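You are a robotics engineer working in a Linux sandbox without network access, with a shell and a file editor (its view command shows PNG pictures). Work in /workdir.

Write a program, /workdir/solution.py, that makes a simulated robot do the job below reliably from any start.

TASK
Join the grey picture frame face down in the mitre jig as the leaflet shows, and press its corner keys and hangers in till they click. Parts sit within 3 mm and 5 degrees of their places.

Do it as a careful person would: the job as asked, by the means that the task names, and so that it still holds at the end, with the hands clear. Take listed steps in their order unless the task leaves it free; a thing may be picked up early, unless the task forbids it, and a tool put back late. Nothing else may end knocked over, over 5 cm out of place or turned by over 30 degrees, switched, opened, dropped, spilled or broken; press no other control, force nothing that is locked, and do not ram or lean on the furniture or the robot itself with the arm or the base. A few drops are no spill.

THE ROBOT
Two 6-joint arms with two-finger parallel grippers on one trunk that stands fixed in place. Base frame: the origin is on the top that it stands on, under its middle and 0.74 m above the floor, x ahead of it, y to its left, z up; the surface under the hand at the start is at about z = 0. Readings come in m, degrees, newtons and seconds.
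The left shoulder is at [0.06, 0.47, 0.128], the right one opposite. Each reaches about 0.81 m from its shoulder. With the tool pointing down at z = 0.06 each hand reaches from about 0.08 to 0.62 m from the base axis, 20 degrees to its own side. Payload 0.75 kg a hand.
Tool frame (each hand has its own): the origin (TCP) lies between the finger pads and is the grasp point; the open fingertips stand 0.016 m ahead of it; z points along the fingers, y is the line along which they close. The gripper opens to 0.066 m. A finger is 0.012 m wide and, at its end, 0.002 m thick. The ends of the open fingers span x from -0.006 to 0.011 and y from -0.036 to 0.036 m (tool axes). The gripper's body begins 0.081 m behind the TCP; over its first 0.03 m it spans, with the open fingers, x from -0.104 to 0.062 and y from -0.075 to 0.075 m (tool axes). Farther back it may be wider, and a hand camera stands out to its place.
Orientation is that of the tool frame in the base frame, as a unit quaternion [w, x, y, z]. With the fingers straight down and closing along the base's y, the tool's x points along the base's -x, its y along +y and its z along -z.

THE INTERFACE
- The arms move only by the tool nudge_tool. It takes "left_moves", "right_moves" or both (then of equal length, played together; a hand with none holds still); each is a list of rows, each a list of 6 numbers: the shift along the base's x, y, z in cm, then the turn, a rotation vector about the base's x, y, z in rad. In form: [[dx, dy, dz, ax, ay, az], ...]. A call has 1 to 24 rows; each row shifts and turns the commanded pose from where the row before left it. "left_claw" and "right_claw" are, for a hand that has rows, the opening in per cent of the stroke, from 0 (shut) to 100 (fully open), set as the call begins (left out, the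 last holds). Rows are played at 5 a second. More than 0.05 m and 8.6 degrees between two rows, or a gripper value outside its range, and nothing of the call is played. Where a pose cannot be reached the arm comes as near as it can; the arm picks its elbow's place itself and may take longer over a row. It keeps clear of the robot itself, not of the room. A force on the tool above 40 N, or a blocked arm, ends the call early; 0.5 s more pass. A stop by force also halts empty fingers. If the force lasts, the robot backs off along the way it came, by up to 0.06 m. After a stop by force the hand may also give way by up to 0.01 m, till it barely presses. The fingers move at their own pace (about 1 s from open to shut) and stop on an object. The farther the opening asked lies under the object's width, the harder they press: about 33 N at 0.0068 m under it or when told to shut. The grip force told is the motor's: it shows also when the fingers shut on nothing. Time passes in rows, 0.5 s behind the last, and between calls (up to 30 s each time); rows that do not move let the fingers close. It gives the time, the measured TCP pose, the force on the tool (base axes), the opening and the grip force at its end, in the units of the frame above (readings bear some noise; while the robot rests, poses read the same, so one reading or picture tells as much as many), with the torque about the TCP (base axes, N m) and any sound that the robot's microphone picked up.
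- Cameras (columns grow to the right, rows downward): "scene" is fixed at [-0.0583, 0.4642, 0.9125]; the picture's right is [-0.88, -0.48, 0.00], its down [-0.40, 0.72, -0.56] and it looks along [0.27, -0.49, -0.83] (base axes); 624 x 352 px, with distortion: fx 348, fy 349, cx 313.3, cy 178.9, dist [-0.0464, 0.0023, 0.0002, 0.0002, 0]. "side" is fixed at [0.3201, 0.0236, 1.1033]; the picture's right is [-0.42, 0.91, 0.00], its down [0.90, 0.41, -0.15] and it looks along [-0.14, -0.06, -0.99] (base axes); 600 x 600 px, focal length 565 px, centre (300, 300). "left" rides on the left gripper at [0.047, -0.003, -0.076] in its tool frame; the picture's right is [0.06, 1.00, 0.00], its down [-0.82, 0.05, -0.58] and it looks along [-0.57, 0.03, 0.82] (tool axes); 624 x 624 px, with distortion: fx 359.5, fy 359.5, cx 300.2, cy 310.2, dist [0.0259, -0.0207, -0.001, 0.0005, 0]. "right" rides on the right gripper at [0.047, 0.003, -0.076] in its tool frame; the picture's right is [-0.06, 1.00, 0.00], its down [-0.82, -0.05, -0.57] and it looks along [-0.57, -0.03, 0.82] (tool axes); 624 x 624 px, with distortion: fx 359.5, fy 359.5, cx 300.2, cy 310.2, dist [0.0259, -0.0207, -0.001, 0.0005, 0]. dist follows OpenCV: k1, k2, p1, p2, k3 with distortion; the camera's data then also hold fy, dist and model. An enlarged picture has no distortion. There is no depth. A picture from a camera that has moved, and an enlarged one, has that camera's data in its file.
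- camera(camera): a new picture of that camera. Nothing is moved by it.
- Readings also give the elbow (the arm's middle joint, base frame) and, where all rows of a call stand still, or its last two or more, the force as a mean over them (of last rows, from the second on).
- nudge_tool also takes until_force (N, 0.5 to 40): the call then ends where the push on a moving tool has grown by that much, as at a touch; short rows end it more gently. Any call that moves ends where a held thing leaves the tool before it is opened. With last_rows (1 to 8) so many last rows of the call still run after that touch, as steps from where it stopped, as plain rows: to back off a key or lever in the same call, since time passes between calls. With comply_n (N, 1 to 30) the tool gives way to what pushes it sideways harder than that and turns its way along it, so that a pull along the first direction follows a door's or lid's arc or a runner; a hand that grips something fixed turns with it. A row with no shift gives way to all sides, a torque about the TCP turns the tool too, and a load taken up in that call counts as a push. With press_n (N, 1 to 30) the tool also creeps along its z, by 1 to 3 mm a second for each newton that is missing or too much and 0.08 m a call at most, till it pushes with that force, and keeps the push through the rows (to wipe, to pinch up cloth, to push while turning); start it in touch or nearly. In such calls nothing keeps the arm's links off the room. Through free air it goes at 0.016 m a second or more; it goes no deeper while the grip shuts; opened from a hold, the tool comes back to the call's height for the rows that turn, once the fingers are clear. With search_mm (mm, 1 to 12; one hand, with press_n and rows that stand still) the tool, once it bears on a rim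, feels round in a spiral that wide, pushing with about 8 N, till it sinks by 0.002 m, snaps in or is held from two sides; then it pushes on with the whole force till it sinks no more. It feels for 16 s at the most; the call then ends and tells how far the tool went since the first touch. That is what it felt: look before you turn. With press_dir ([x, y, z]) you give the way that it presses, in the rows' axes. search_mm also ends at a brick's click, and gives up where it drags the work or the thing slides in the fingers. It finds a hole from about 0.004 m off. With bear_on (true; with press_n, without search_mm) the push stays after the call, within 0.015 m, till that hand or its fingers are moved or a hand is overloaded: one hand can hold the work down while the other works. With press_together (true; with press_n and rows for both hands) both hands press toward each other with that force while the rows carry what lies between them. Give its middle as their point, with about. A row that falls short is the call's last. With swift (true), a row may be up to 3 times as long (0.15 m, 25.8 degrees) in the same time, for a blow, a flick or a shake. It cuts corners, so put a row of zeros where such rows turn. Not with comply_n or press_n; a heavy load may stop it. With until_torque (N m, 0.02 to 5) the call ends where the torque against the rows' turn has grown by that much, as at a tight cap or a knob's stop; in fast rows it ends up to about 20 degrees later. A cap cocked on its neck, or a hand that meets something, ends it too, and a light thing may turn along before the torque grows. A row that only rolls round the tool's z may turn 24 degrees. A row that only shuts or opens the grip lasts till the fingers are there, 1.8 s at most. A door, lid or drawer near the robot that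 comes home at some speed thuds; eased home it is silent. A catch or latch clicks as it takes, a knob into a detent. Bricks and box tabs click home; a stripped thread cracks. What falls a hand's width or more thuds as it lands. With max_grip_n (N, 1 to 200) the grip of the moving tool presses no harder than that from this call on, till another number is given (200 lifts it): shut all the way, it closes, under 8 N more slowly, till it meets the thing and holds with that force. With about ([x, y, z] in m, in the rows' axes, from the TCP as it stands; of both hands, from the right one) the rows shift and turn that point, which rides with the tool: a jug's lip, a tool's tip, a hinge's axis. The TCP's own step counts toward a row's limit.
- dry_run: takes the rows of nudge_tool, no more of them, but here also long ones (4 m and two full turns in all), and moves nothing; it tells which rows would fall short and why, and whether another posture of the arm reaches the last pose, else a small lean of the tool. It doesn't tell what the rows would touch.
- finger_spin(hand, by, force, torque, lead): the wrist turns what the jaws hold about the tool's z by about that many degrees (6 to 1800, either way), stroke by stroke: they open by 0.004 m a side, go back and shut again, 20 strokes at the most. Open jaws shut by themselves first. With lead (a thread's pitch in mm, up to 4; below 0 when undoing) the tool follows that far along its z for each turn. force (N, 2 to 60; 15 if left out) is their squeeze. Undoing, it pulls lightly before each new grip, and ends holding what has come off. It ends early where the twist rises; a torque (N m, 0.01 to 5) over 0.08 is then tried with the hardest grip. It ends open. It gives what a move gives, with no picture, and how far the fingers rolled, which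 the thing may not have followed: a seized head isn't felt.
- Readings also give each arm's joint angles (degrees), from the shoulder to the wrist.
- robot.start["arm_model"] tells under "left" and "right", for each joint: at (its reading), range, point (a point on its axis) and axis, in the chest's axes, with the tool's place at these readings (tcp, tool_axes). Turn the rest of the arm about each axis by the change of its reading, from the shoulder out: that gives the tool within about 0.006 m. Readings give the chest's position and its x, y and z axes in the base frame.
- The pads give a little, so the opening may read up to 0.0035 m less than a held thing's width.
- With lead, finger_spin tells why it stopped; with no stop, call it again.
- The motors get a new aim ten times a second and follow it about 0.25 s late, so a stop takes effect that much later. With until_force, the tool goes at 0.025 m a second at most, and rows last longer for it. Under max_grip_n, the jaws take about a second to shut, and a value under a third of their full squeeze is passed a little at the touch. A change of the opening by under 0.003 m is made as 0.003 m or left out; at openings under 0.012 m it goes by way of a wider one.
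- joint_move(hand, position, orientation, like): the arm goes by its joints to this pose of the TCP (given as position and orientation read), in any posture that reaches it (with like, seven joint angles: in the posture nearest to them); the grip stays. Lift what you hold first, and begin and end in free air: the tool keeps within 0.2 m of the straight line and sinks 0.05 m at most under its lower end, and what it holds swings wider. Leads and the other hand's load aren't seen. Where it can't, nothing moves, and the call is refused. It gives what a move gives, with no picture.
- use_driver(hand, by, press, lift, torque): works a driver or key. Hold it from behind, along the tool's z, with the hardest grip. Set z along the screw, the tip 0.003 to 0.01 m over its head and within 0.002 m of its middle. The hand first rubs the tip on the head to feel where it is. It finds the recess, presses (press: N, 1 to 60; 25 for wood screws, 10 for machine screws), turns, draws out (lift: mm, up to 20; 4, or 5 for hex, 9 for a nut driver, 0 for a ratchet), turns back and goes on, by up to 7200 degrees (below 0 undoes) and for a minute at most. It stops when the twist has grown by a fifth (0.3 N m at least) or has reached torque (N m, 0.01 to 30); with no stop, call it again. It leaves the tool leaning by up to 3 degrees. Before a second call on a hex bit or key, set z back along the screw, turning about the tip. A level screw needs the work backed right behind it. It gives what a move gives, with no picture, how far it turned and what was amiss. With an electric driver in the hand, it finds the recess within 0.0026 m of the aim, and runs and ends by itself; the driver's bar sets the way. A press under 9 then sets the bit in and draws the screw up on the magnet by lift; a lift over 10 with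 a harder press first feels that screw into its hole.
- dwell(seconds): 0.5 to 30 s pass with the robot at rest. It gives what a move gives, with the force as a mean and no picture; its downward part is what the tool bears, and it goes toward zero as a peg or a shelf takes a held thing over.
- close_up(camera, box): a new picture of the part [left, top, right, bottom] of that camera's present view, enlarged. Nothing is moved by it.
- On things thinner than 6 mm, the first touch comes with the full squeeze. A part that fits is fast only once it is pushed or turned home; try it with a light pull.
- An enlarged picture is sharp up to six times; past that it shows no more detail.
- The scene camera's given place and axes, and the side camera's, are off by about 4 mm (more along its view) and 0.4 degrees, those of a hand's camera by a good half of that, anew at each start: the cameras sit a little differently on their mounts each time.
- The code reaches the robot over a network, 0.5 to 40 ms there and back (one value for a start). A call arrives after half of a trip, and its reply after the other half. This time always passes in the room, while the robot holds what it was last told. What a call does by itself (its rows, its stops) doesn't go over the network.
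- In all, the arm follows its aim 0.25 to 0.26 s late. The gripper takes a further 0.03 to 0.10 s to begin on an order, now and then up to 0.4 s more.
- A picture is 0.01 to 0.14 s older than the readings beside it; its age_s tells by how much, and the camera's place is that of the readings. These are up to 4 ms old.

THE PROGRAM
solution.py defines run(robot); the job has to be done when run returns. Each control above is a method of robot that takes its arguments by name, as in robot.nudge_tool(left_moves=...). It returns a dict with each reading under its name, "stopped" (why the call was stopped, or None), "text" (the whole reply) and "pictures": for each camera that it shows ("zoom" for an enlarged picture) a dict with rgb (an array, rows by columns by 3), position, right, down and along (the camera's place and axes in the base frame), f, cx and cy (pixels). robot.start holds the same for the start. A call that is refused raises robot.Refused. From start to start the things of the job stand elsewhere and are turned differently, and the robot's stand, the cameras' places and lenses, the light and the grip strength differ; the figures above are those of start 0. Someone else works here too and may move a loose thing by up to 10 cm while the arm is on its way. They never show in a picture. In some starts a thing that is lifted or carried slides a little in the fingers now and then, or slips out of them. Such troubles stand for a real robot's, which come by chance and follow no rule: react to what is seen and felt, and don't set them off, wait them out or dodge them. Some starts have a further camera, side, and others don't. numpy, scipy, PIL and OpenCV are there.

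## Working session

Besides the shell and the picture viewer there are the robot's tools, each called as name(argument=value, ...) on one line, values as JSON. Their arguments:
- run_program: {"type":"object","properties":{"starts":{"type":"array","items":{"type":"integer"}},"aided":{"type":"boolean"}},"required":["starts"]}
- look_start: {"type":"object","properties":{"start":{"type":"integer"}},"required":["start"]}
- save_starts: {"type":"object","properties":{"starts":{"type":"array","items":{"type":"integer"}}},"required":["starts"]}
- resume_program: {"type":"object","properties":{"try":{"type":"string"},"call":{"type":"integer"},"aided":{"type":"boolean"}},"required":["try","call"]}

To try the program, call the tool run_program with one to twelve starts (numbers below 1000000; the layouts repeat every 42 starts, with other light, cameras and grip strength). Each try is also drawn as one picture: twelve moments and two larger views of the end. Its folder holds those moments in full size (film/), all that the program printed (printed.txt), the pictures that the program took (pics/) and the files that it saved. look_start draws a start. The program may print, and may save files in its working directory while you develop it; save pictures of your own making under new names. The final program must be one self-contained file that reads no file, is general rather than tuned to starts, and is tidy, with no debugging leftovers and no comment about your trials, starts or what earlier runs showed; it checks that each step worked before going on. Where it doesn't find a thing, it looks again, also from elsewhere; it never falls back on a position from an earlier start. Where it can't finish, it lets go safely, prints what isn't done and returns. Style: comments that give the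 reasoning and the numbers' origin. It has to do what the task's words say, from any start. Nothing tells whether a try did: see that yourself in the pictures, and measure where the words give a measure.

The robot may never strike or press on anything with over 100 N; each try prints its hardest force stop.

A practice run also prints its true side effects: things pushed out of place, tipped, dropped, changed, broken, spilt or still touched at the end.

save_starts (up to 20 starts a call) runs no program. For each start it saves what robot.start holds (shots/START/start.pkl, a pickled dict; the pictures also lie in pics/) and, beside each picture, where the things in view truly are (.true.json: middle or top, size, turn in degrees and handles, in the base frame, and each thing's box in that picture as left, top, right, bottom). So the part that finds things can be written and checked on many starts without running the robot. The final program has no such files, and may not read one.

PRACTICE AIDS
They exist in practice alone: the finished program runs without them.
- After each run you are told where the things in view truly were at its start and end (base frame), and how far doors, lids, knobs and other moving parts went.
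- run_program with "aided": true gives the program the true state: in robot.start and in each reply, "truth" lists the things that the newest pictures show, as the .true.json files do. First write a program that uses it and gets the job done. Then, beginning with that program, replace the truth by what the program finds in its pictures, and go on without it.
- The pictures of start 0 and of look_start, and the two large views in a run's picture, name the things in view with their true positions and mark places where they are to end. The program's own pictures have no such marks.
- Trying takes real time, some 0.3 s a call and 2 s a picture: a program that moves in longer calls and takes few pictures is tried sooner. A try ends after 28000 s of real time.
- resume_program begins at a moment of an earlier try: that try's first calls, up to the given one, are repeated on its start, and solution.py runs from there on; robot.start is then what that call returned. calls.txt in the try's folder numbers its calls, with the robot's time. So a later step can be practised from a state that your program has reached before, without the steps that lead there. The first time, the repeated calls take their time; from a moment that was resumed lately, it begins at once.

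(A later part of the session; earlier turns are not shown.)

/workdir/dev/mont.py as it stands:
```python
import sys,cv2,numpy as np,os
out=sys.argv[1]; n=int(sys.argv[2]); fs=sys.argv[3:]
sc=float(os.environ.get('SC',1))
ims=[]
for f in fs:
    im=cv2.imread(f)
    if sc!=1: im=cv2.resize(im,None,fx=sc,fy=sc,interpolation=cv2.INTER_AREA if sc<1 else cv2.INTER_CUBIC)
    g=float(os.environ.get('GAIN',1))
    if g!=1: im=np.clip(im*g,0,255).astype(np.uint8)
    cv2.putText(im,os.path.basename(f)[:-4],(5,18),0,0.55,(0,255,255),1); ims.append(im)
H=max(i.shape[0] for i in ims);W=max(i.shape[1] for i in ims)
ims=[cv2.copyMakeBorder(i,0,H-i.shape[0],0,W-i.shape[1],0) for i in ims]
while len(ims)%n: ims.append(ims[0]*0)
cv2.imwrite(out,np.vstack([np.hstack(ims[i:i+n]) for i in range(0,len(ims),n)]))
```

View /workdir/dev/m.png

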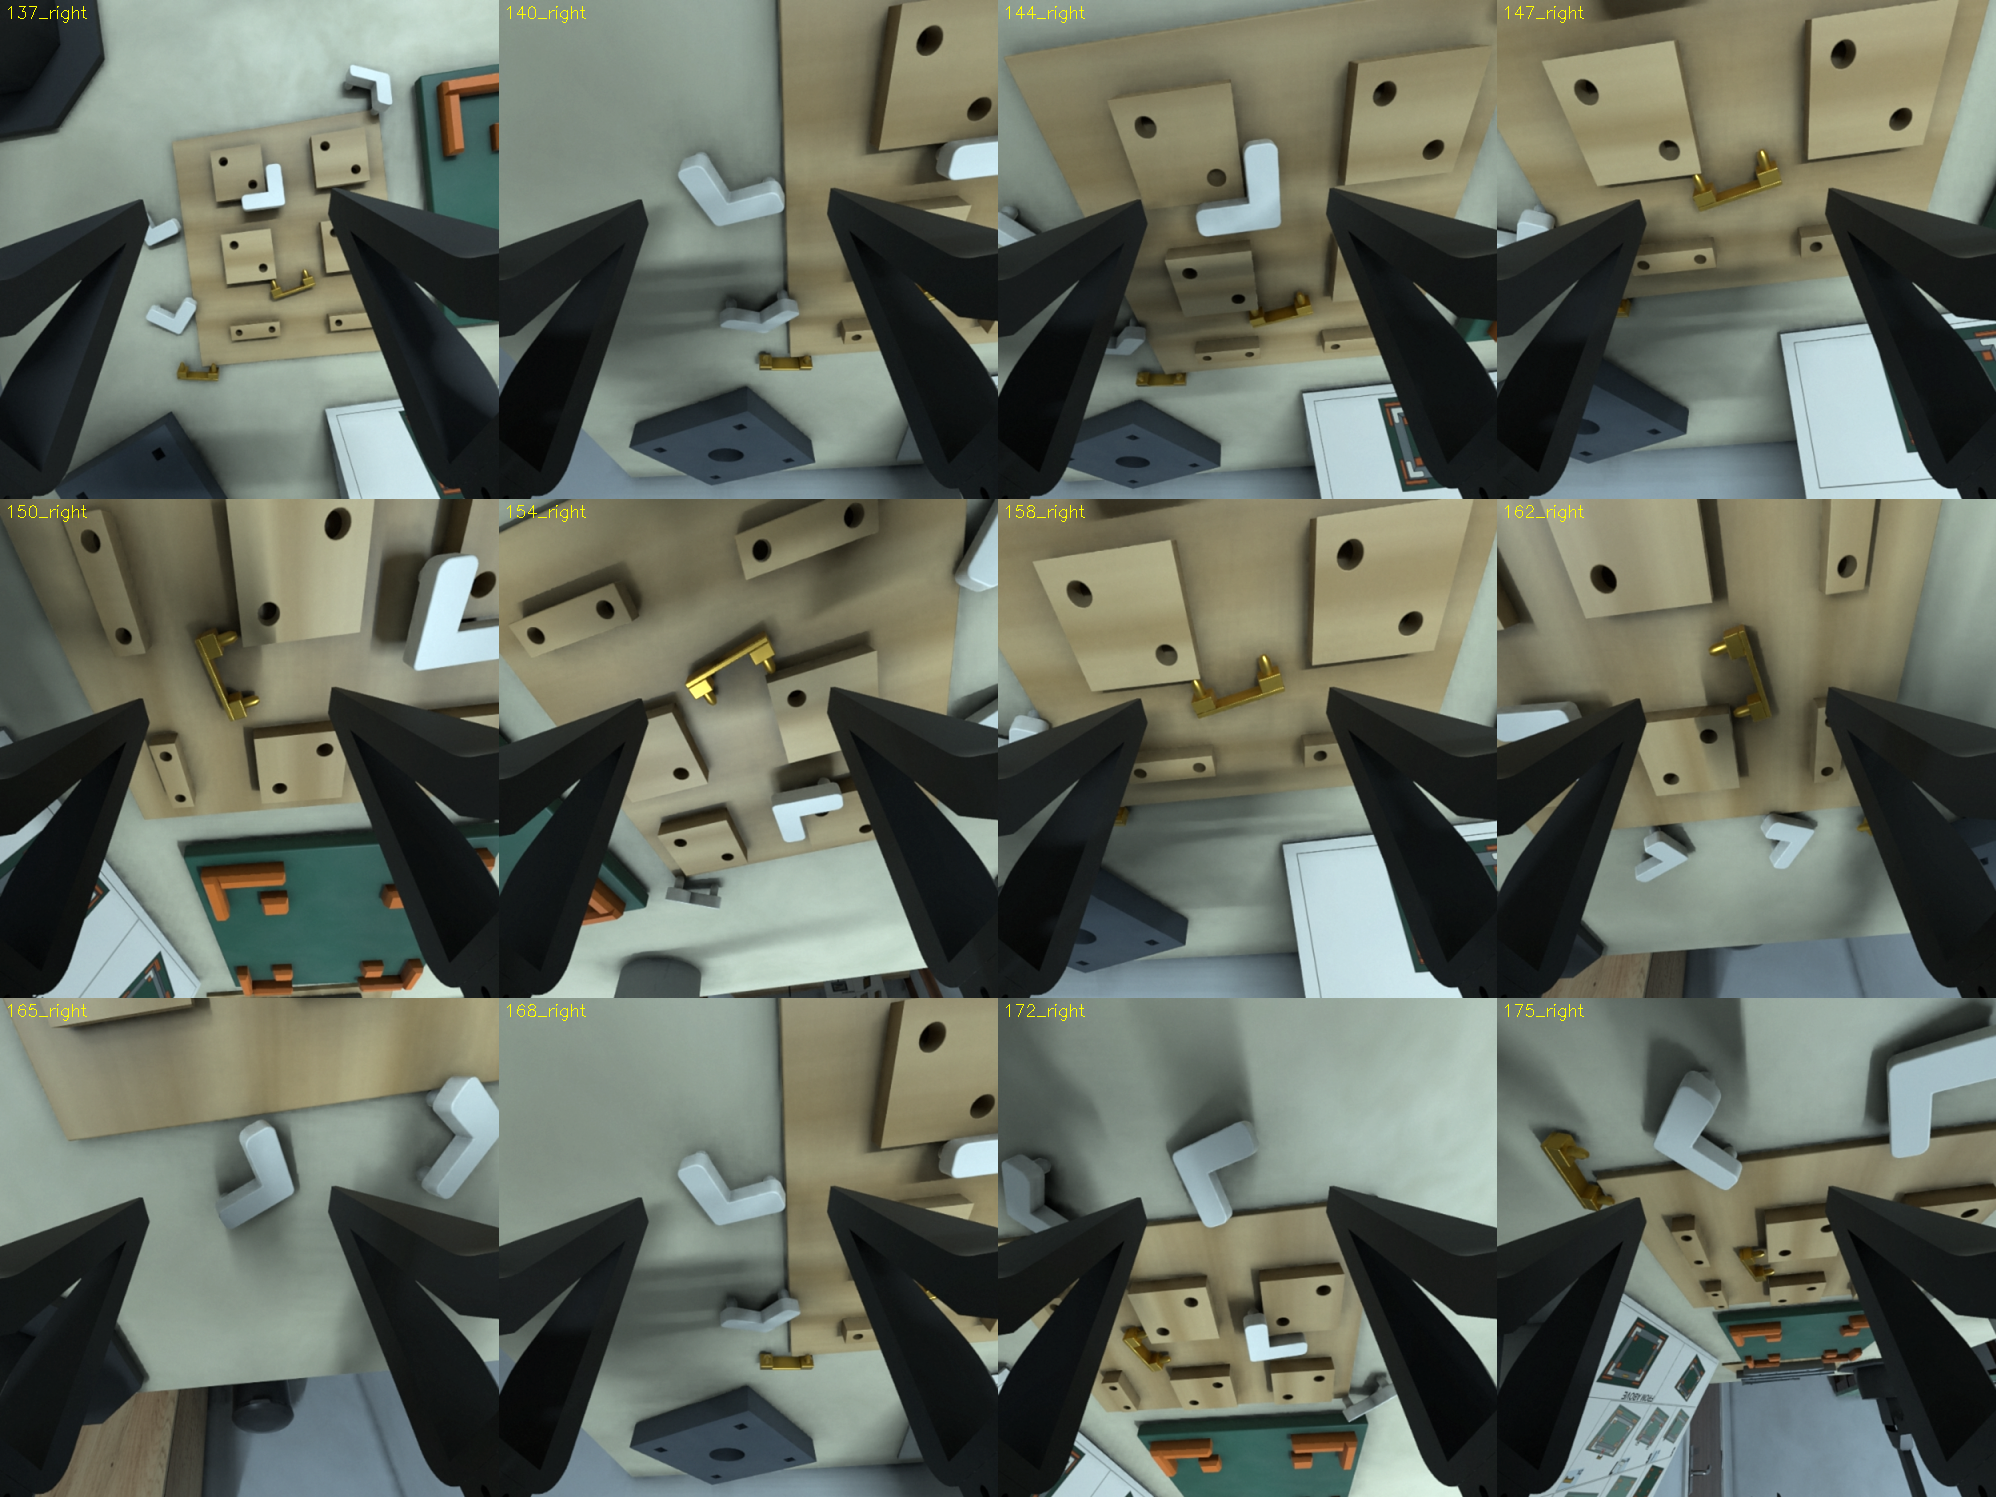

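View /workdir/dev/m2.png

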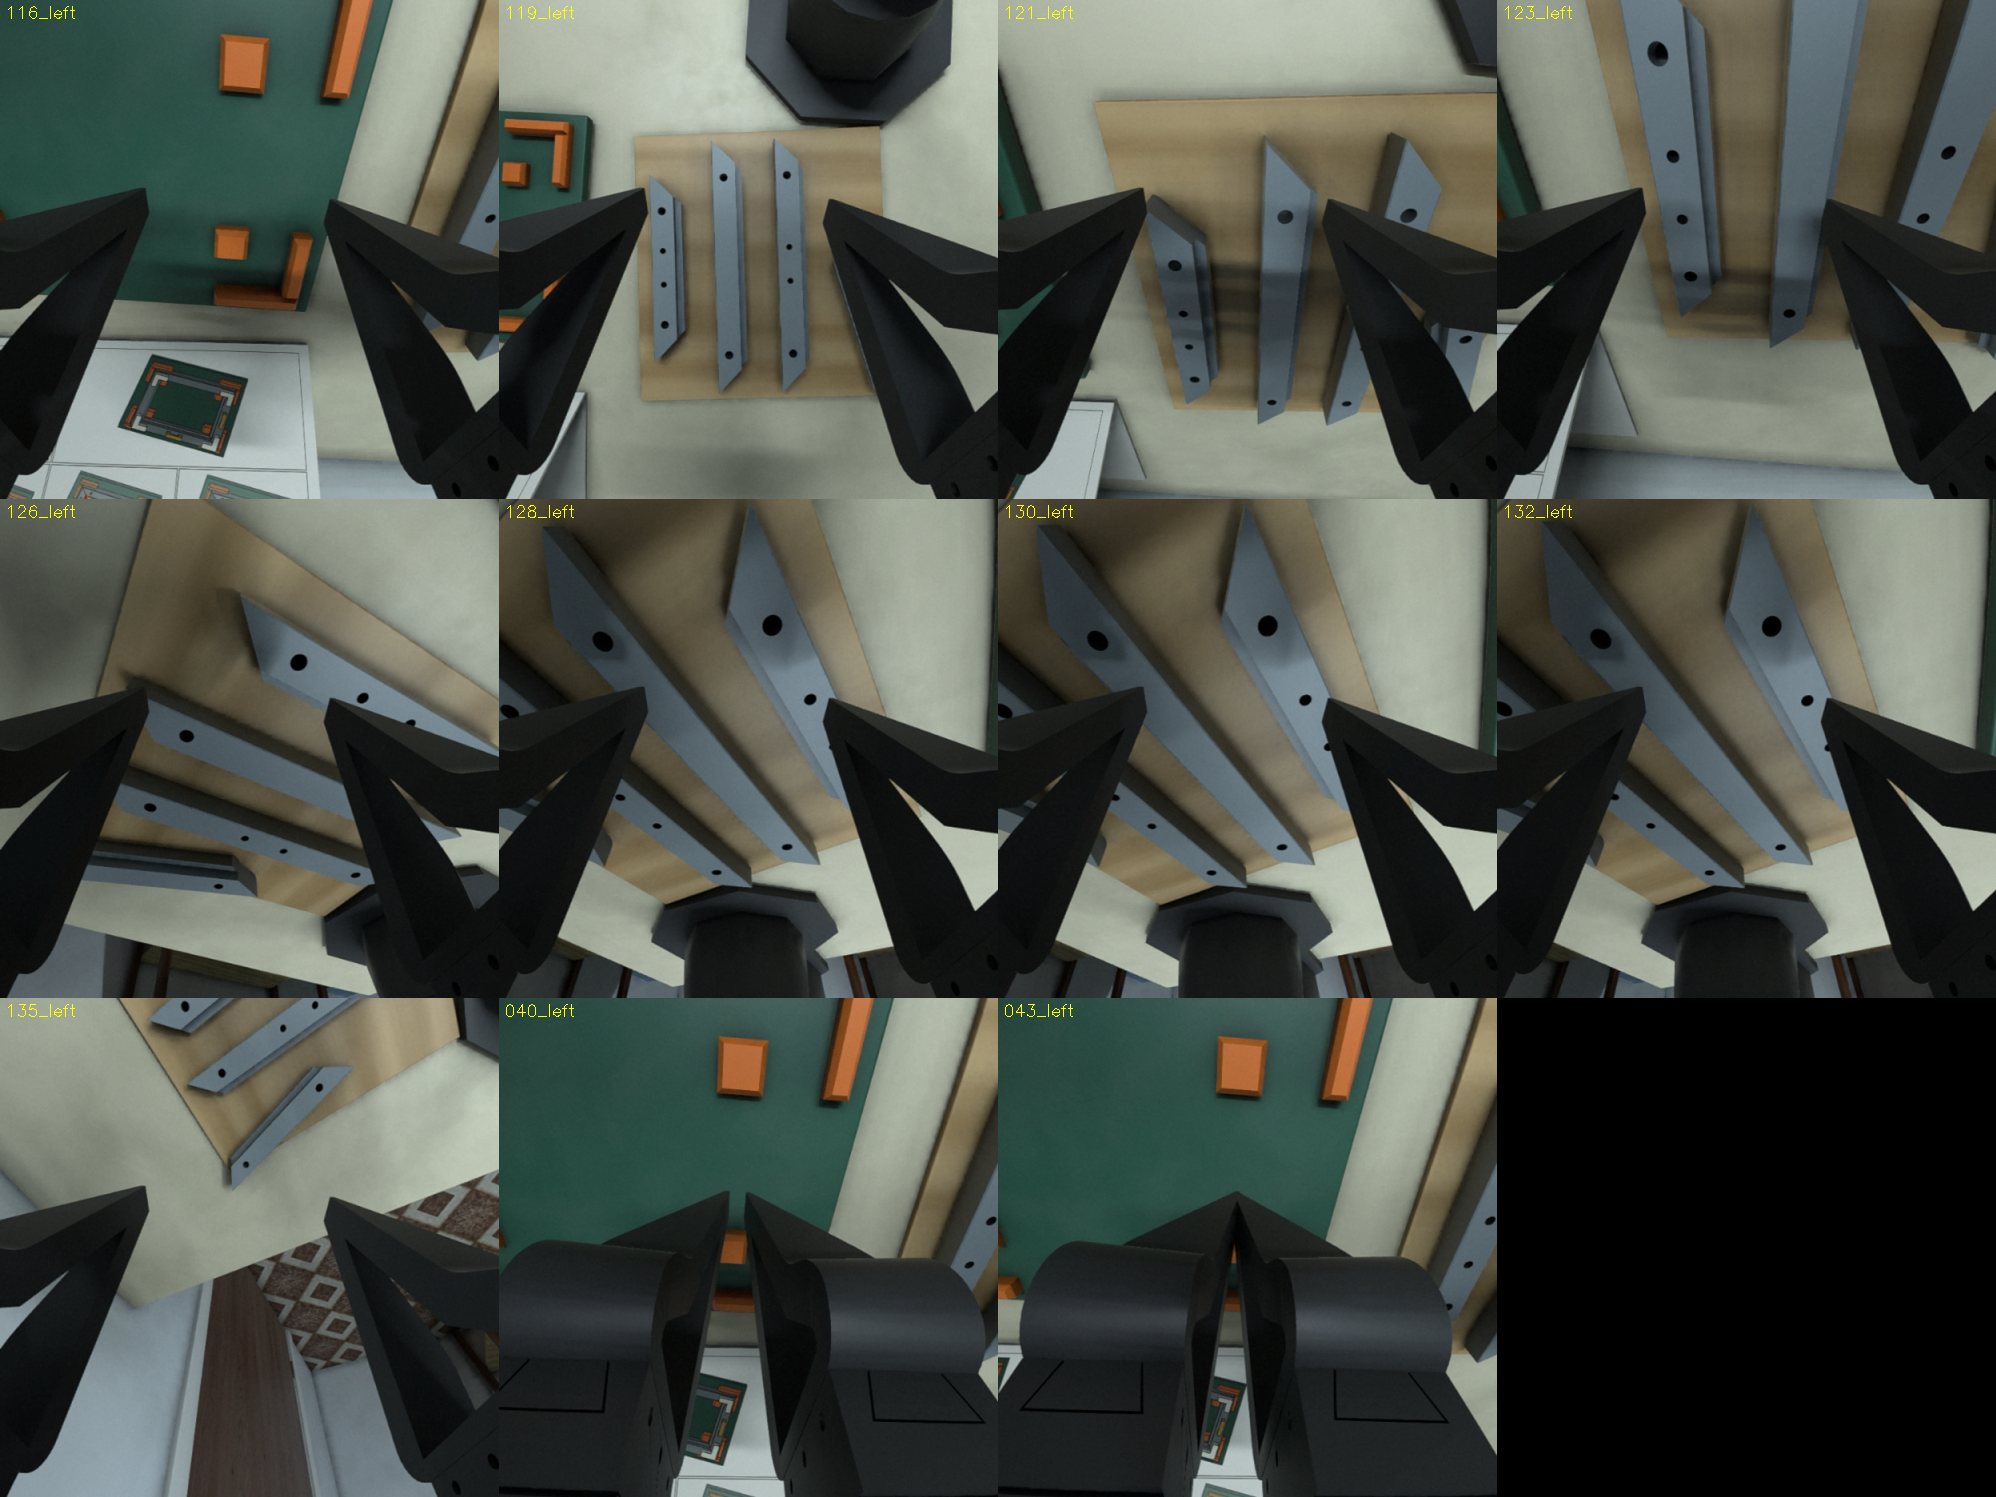

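View /workdir/dev/m3.png

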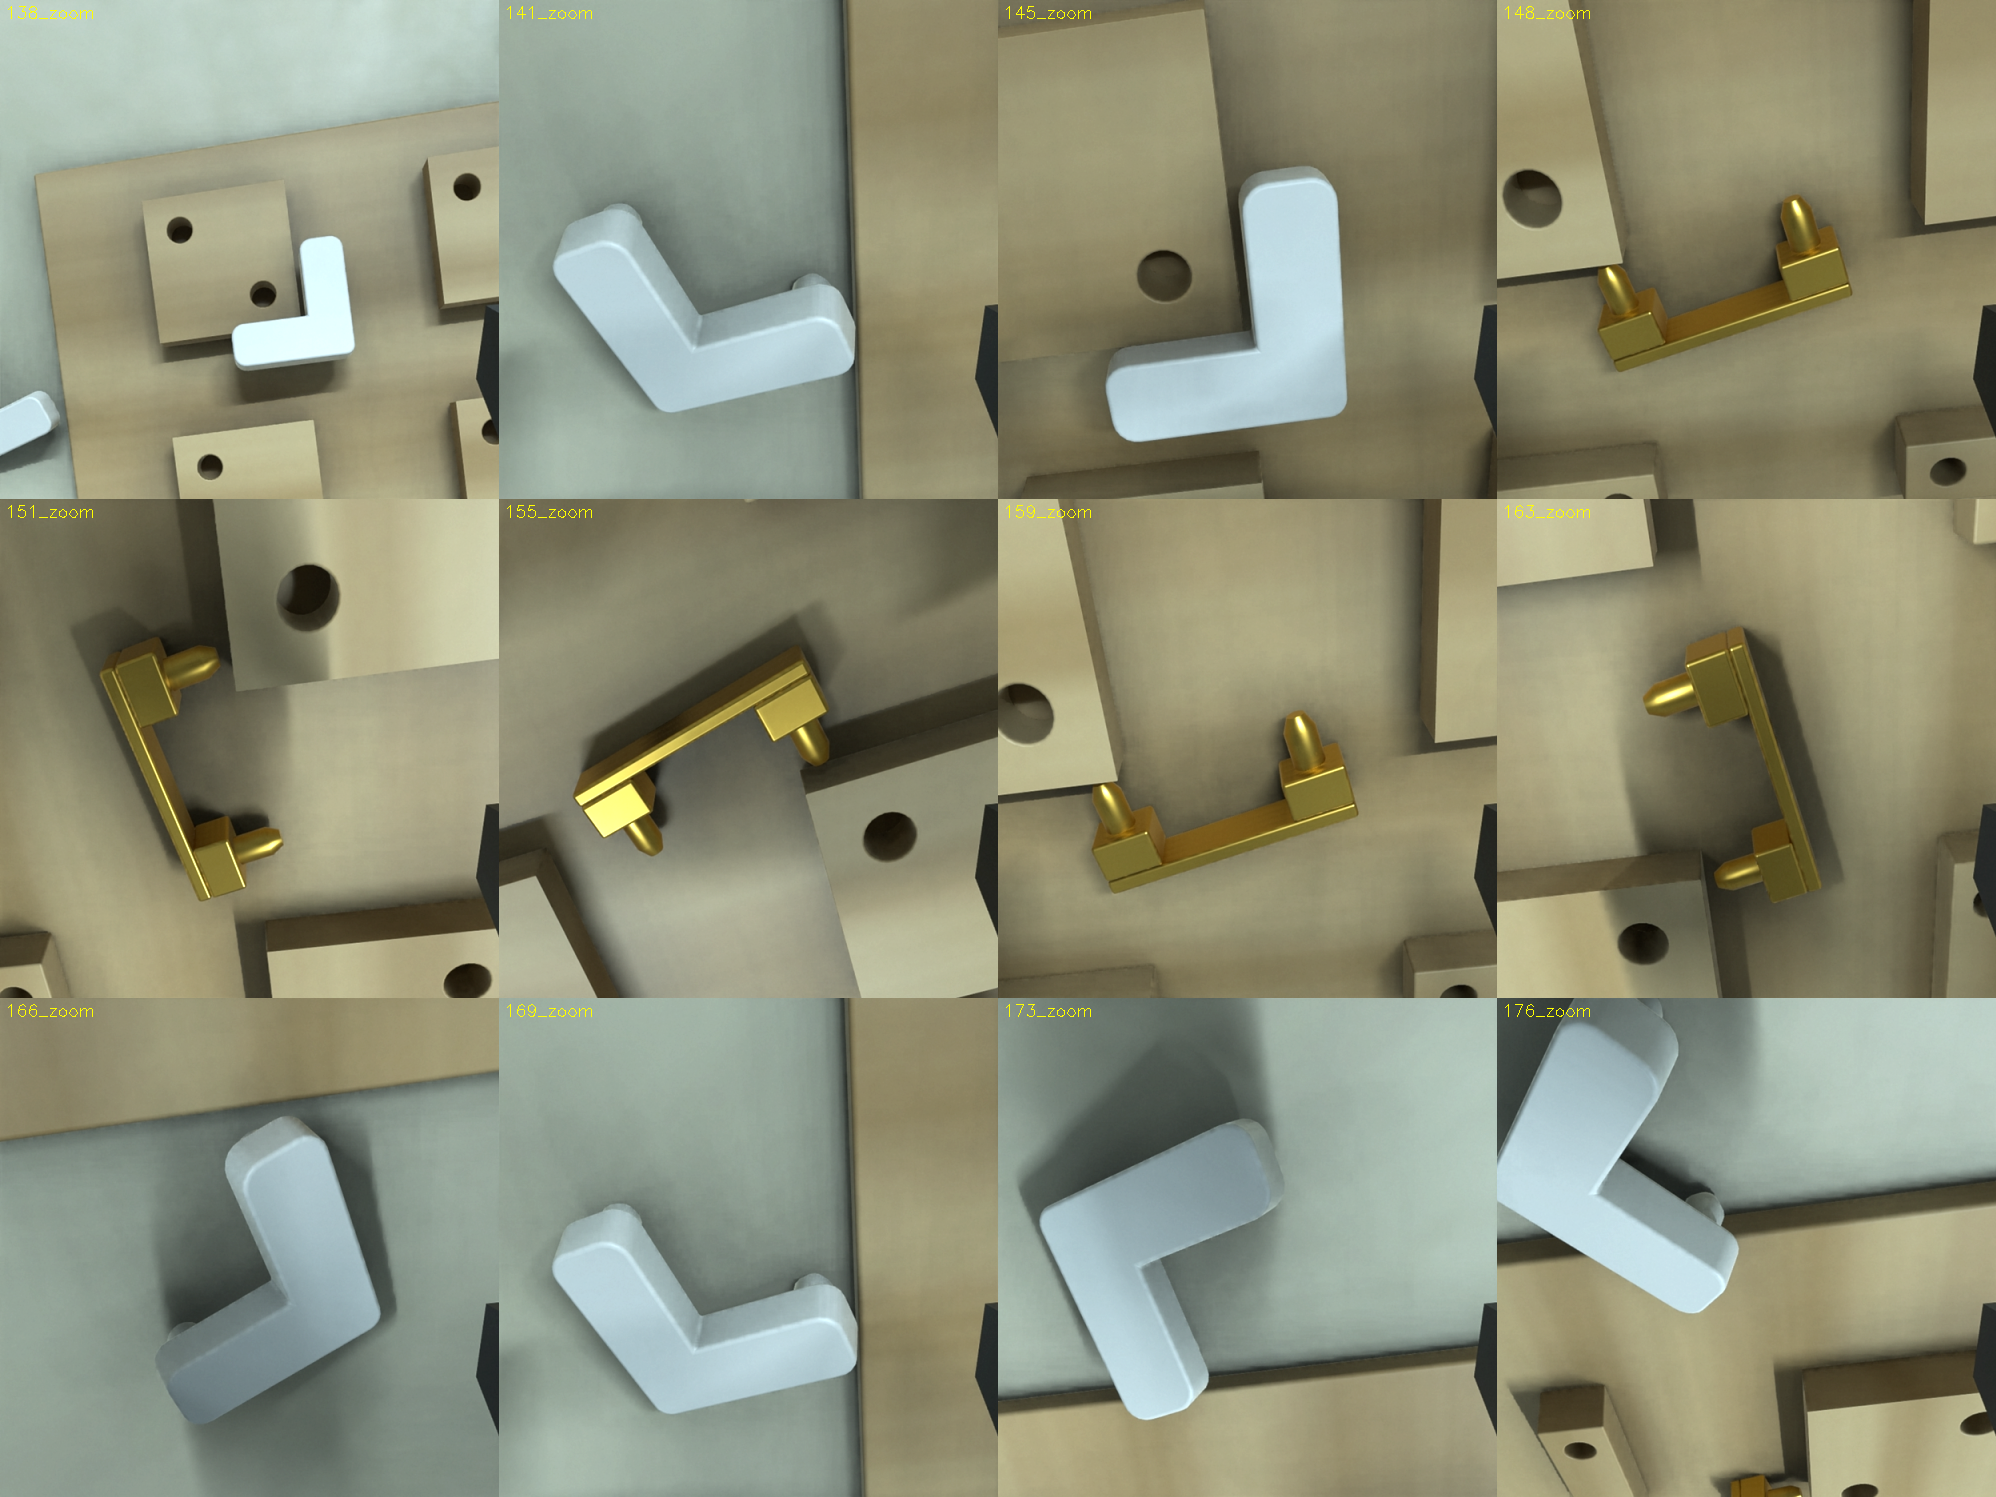

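```bash
cd /workdir; cat > dev/rect.py <<'E'
import json,cv2,numpy as np
def load(f):
    p=json.load(open(f[:-4]+'.json')); p={k:(np.array(v) if isinstance(v,list) else v) for k,v in p.items()}
    p['rgb']=cv2.imread(f)[:,:,::-1].copy(); return p
def proj(p,P):
    Q=(P-p['position'])@np.array([p['right'],p['down'],p['along']]).T
    x=Q[...,:2]/Q[...,2:]
    if 'dist' in p:
        k1,k2,p1,p2,k3=p['dist']; r2=(x**2).sum(-1); a,b=x[...,0],x[...,1]; s=1+k1*r2+k2*r2*r2
        x=np.stack([a*s+2*p1*a*b+p2*(r2+2*a*a),b*s+p1*(r2+2*b*b)+2*p2*a*b],-1)
    return x*[p['f'],p.get('fy',p['f'])]+[p['cx'],p['cy']]
def rect(p,c,half,res,grid=0.01):
    n=int(2*half/res); g=(np.arange(n)-n/2)*res
    P=np.stack(np.broadcast_arrays(c[0]-g[:,None],c[1]-g[None,:],c[2]+0*g[:,None]),-1)
    uv=proj(p,P).astype('f4')-0.5
    im=cv2.remap(p['rgb'][:,:,::-1],uv[...,0],uv[...,1],cv2.INTER_CUBIC)
    im=np.clip(im*1.5,0,255).astype('u1')
    if grid:
      for k in np.arange(-int(half/grid),int(half/grid)+1):
        j=int(round(n/2+k*grid/res)); im[min(j,n-1),::4]=255; im[::4,min(j,n-1)]=255
    return im
E
python3 - <<'E'
import sys; sys.path.insert(0,'/workdir/dev')
from rect import *
d='/workdir/runs/006_start1/pics/'
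ims=[]
for f,(dx,dy) in zip(('010','008','006','004'),((1,1),(1,-1),(-1,1),(-1,-1))):
    ims.append(rect(load(d+f+'_zoom.png'),(0.29+dx*.07,0.07+dy*.1,0.024),0.05,0.000125))
cv2.imwrite('/workdir/dev/m.png',np.vstack([np.hstack(ims[:2]),np.hstack(ims[2:])]))
E
GAIN=1.6 python3 dev/mont.py dev/m2.png 2 runs/006_start1/pics/0{05,07,09,11}_zoom.png
```

```text
(no output)
```

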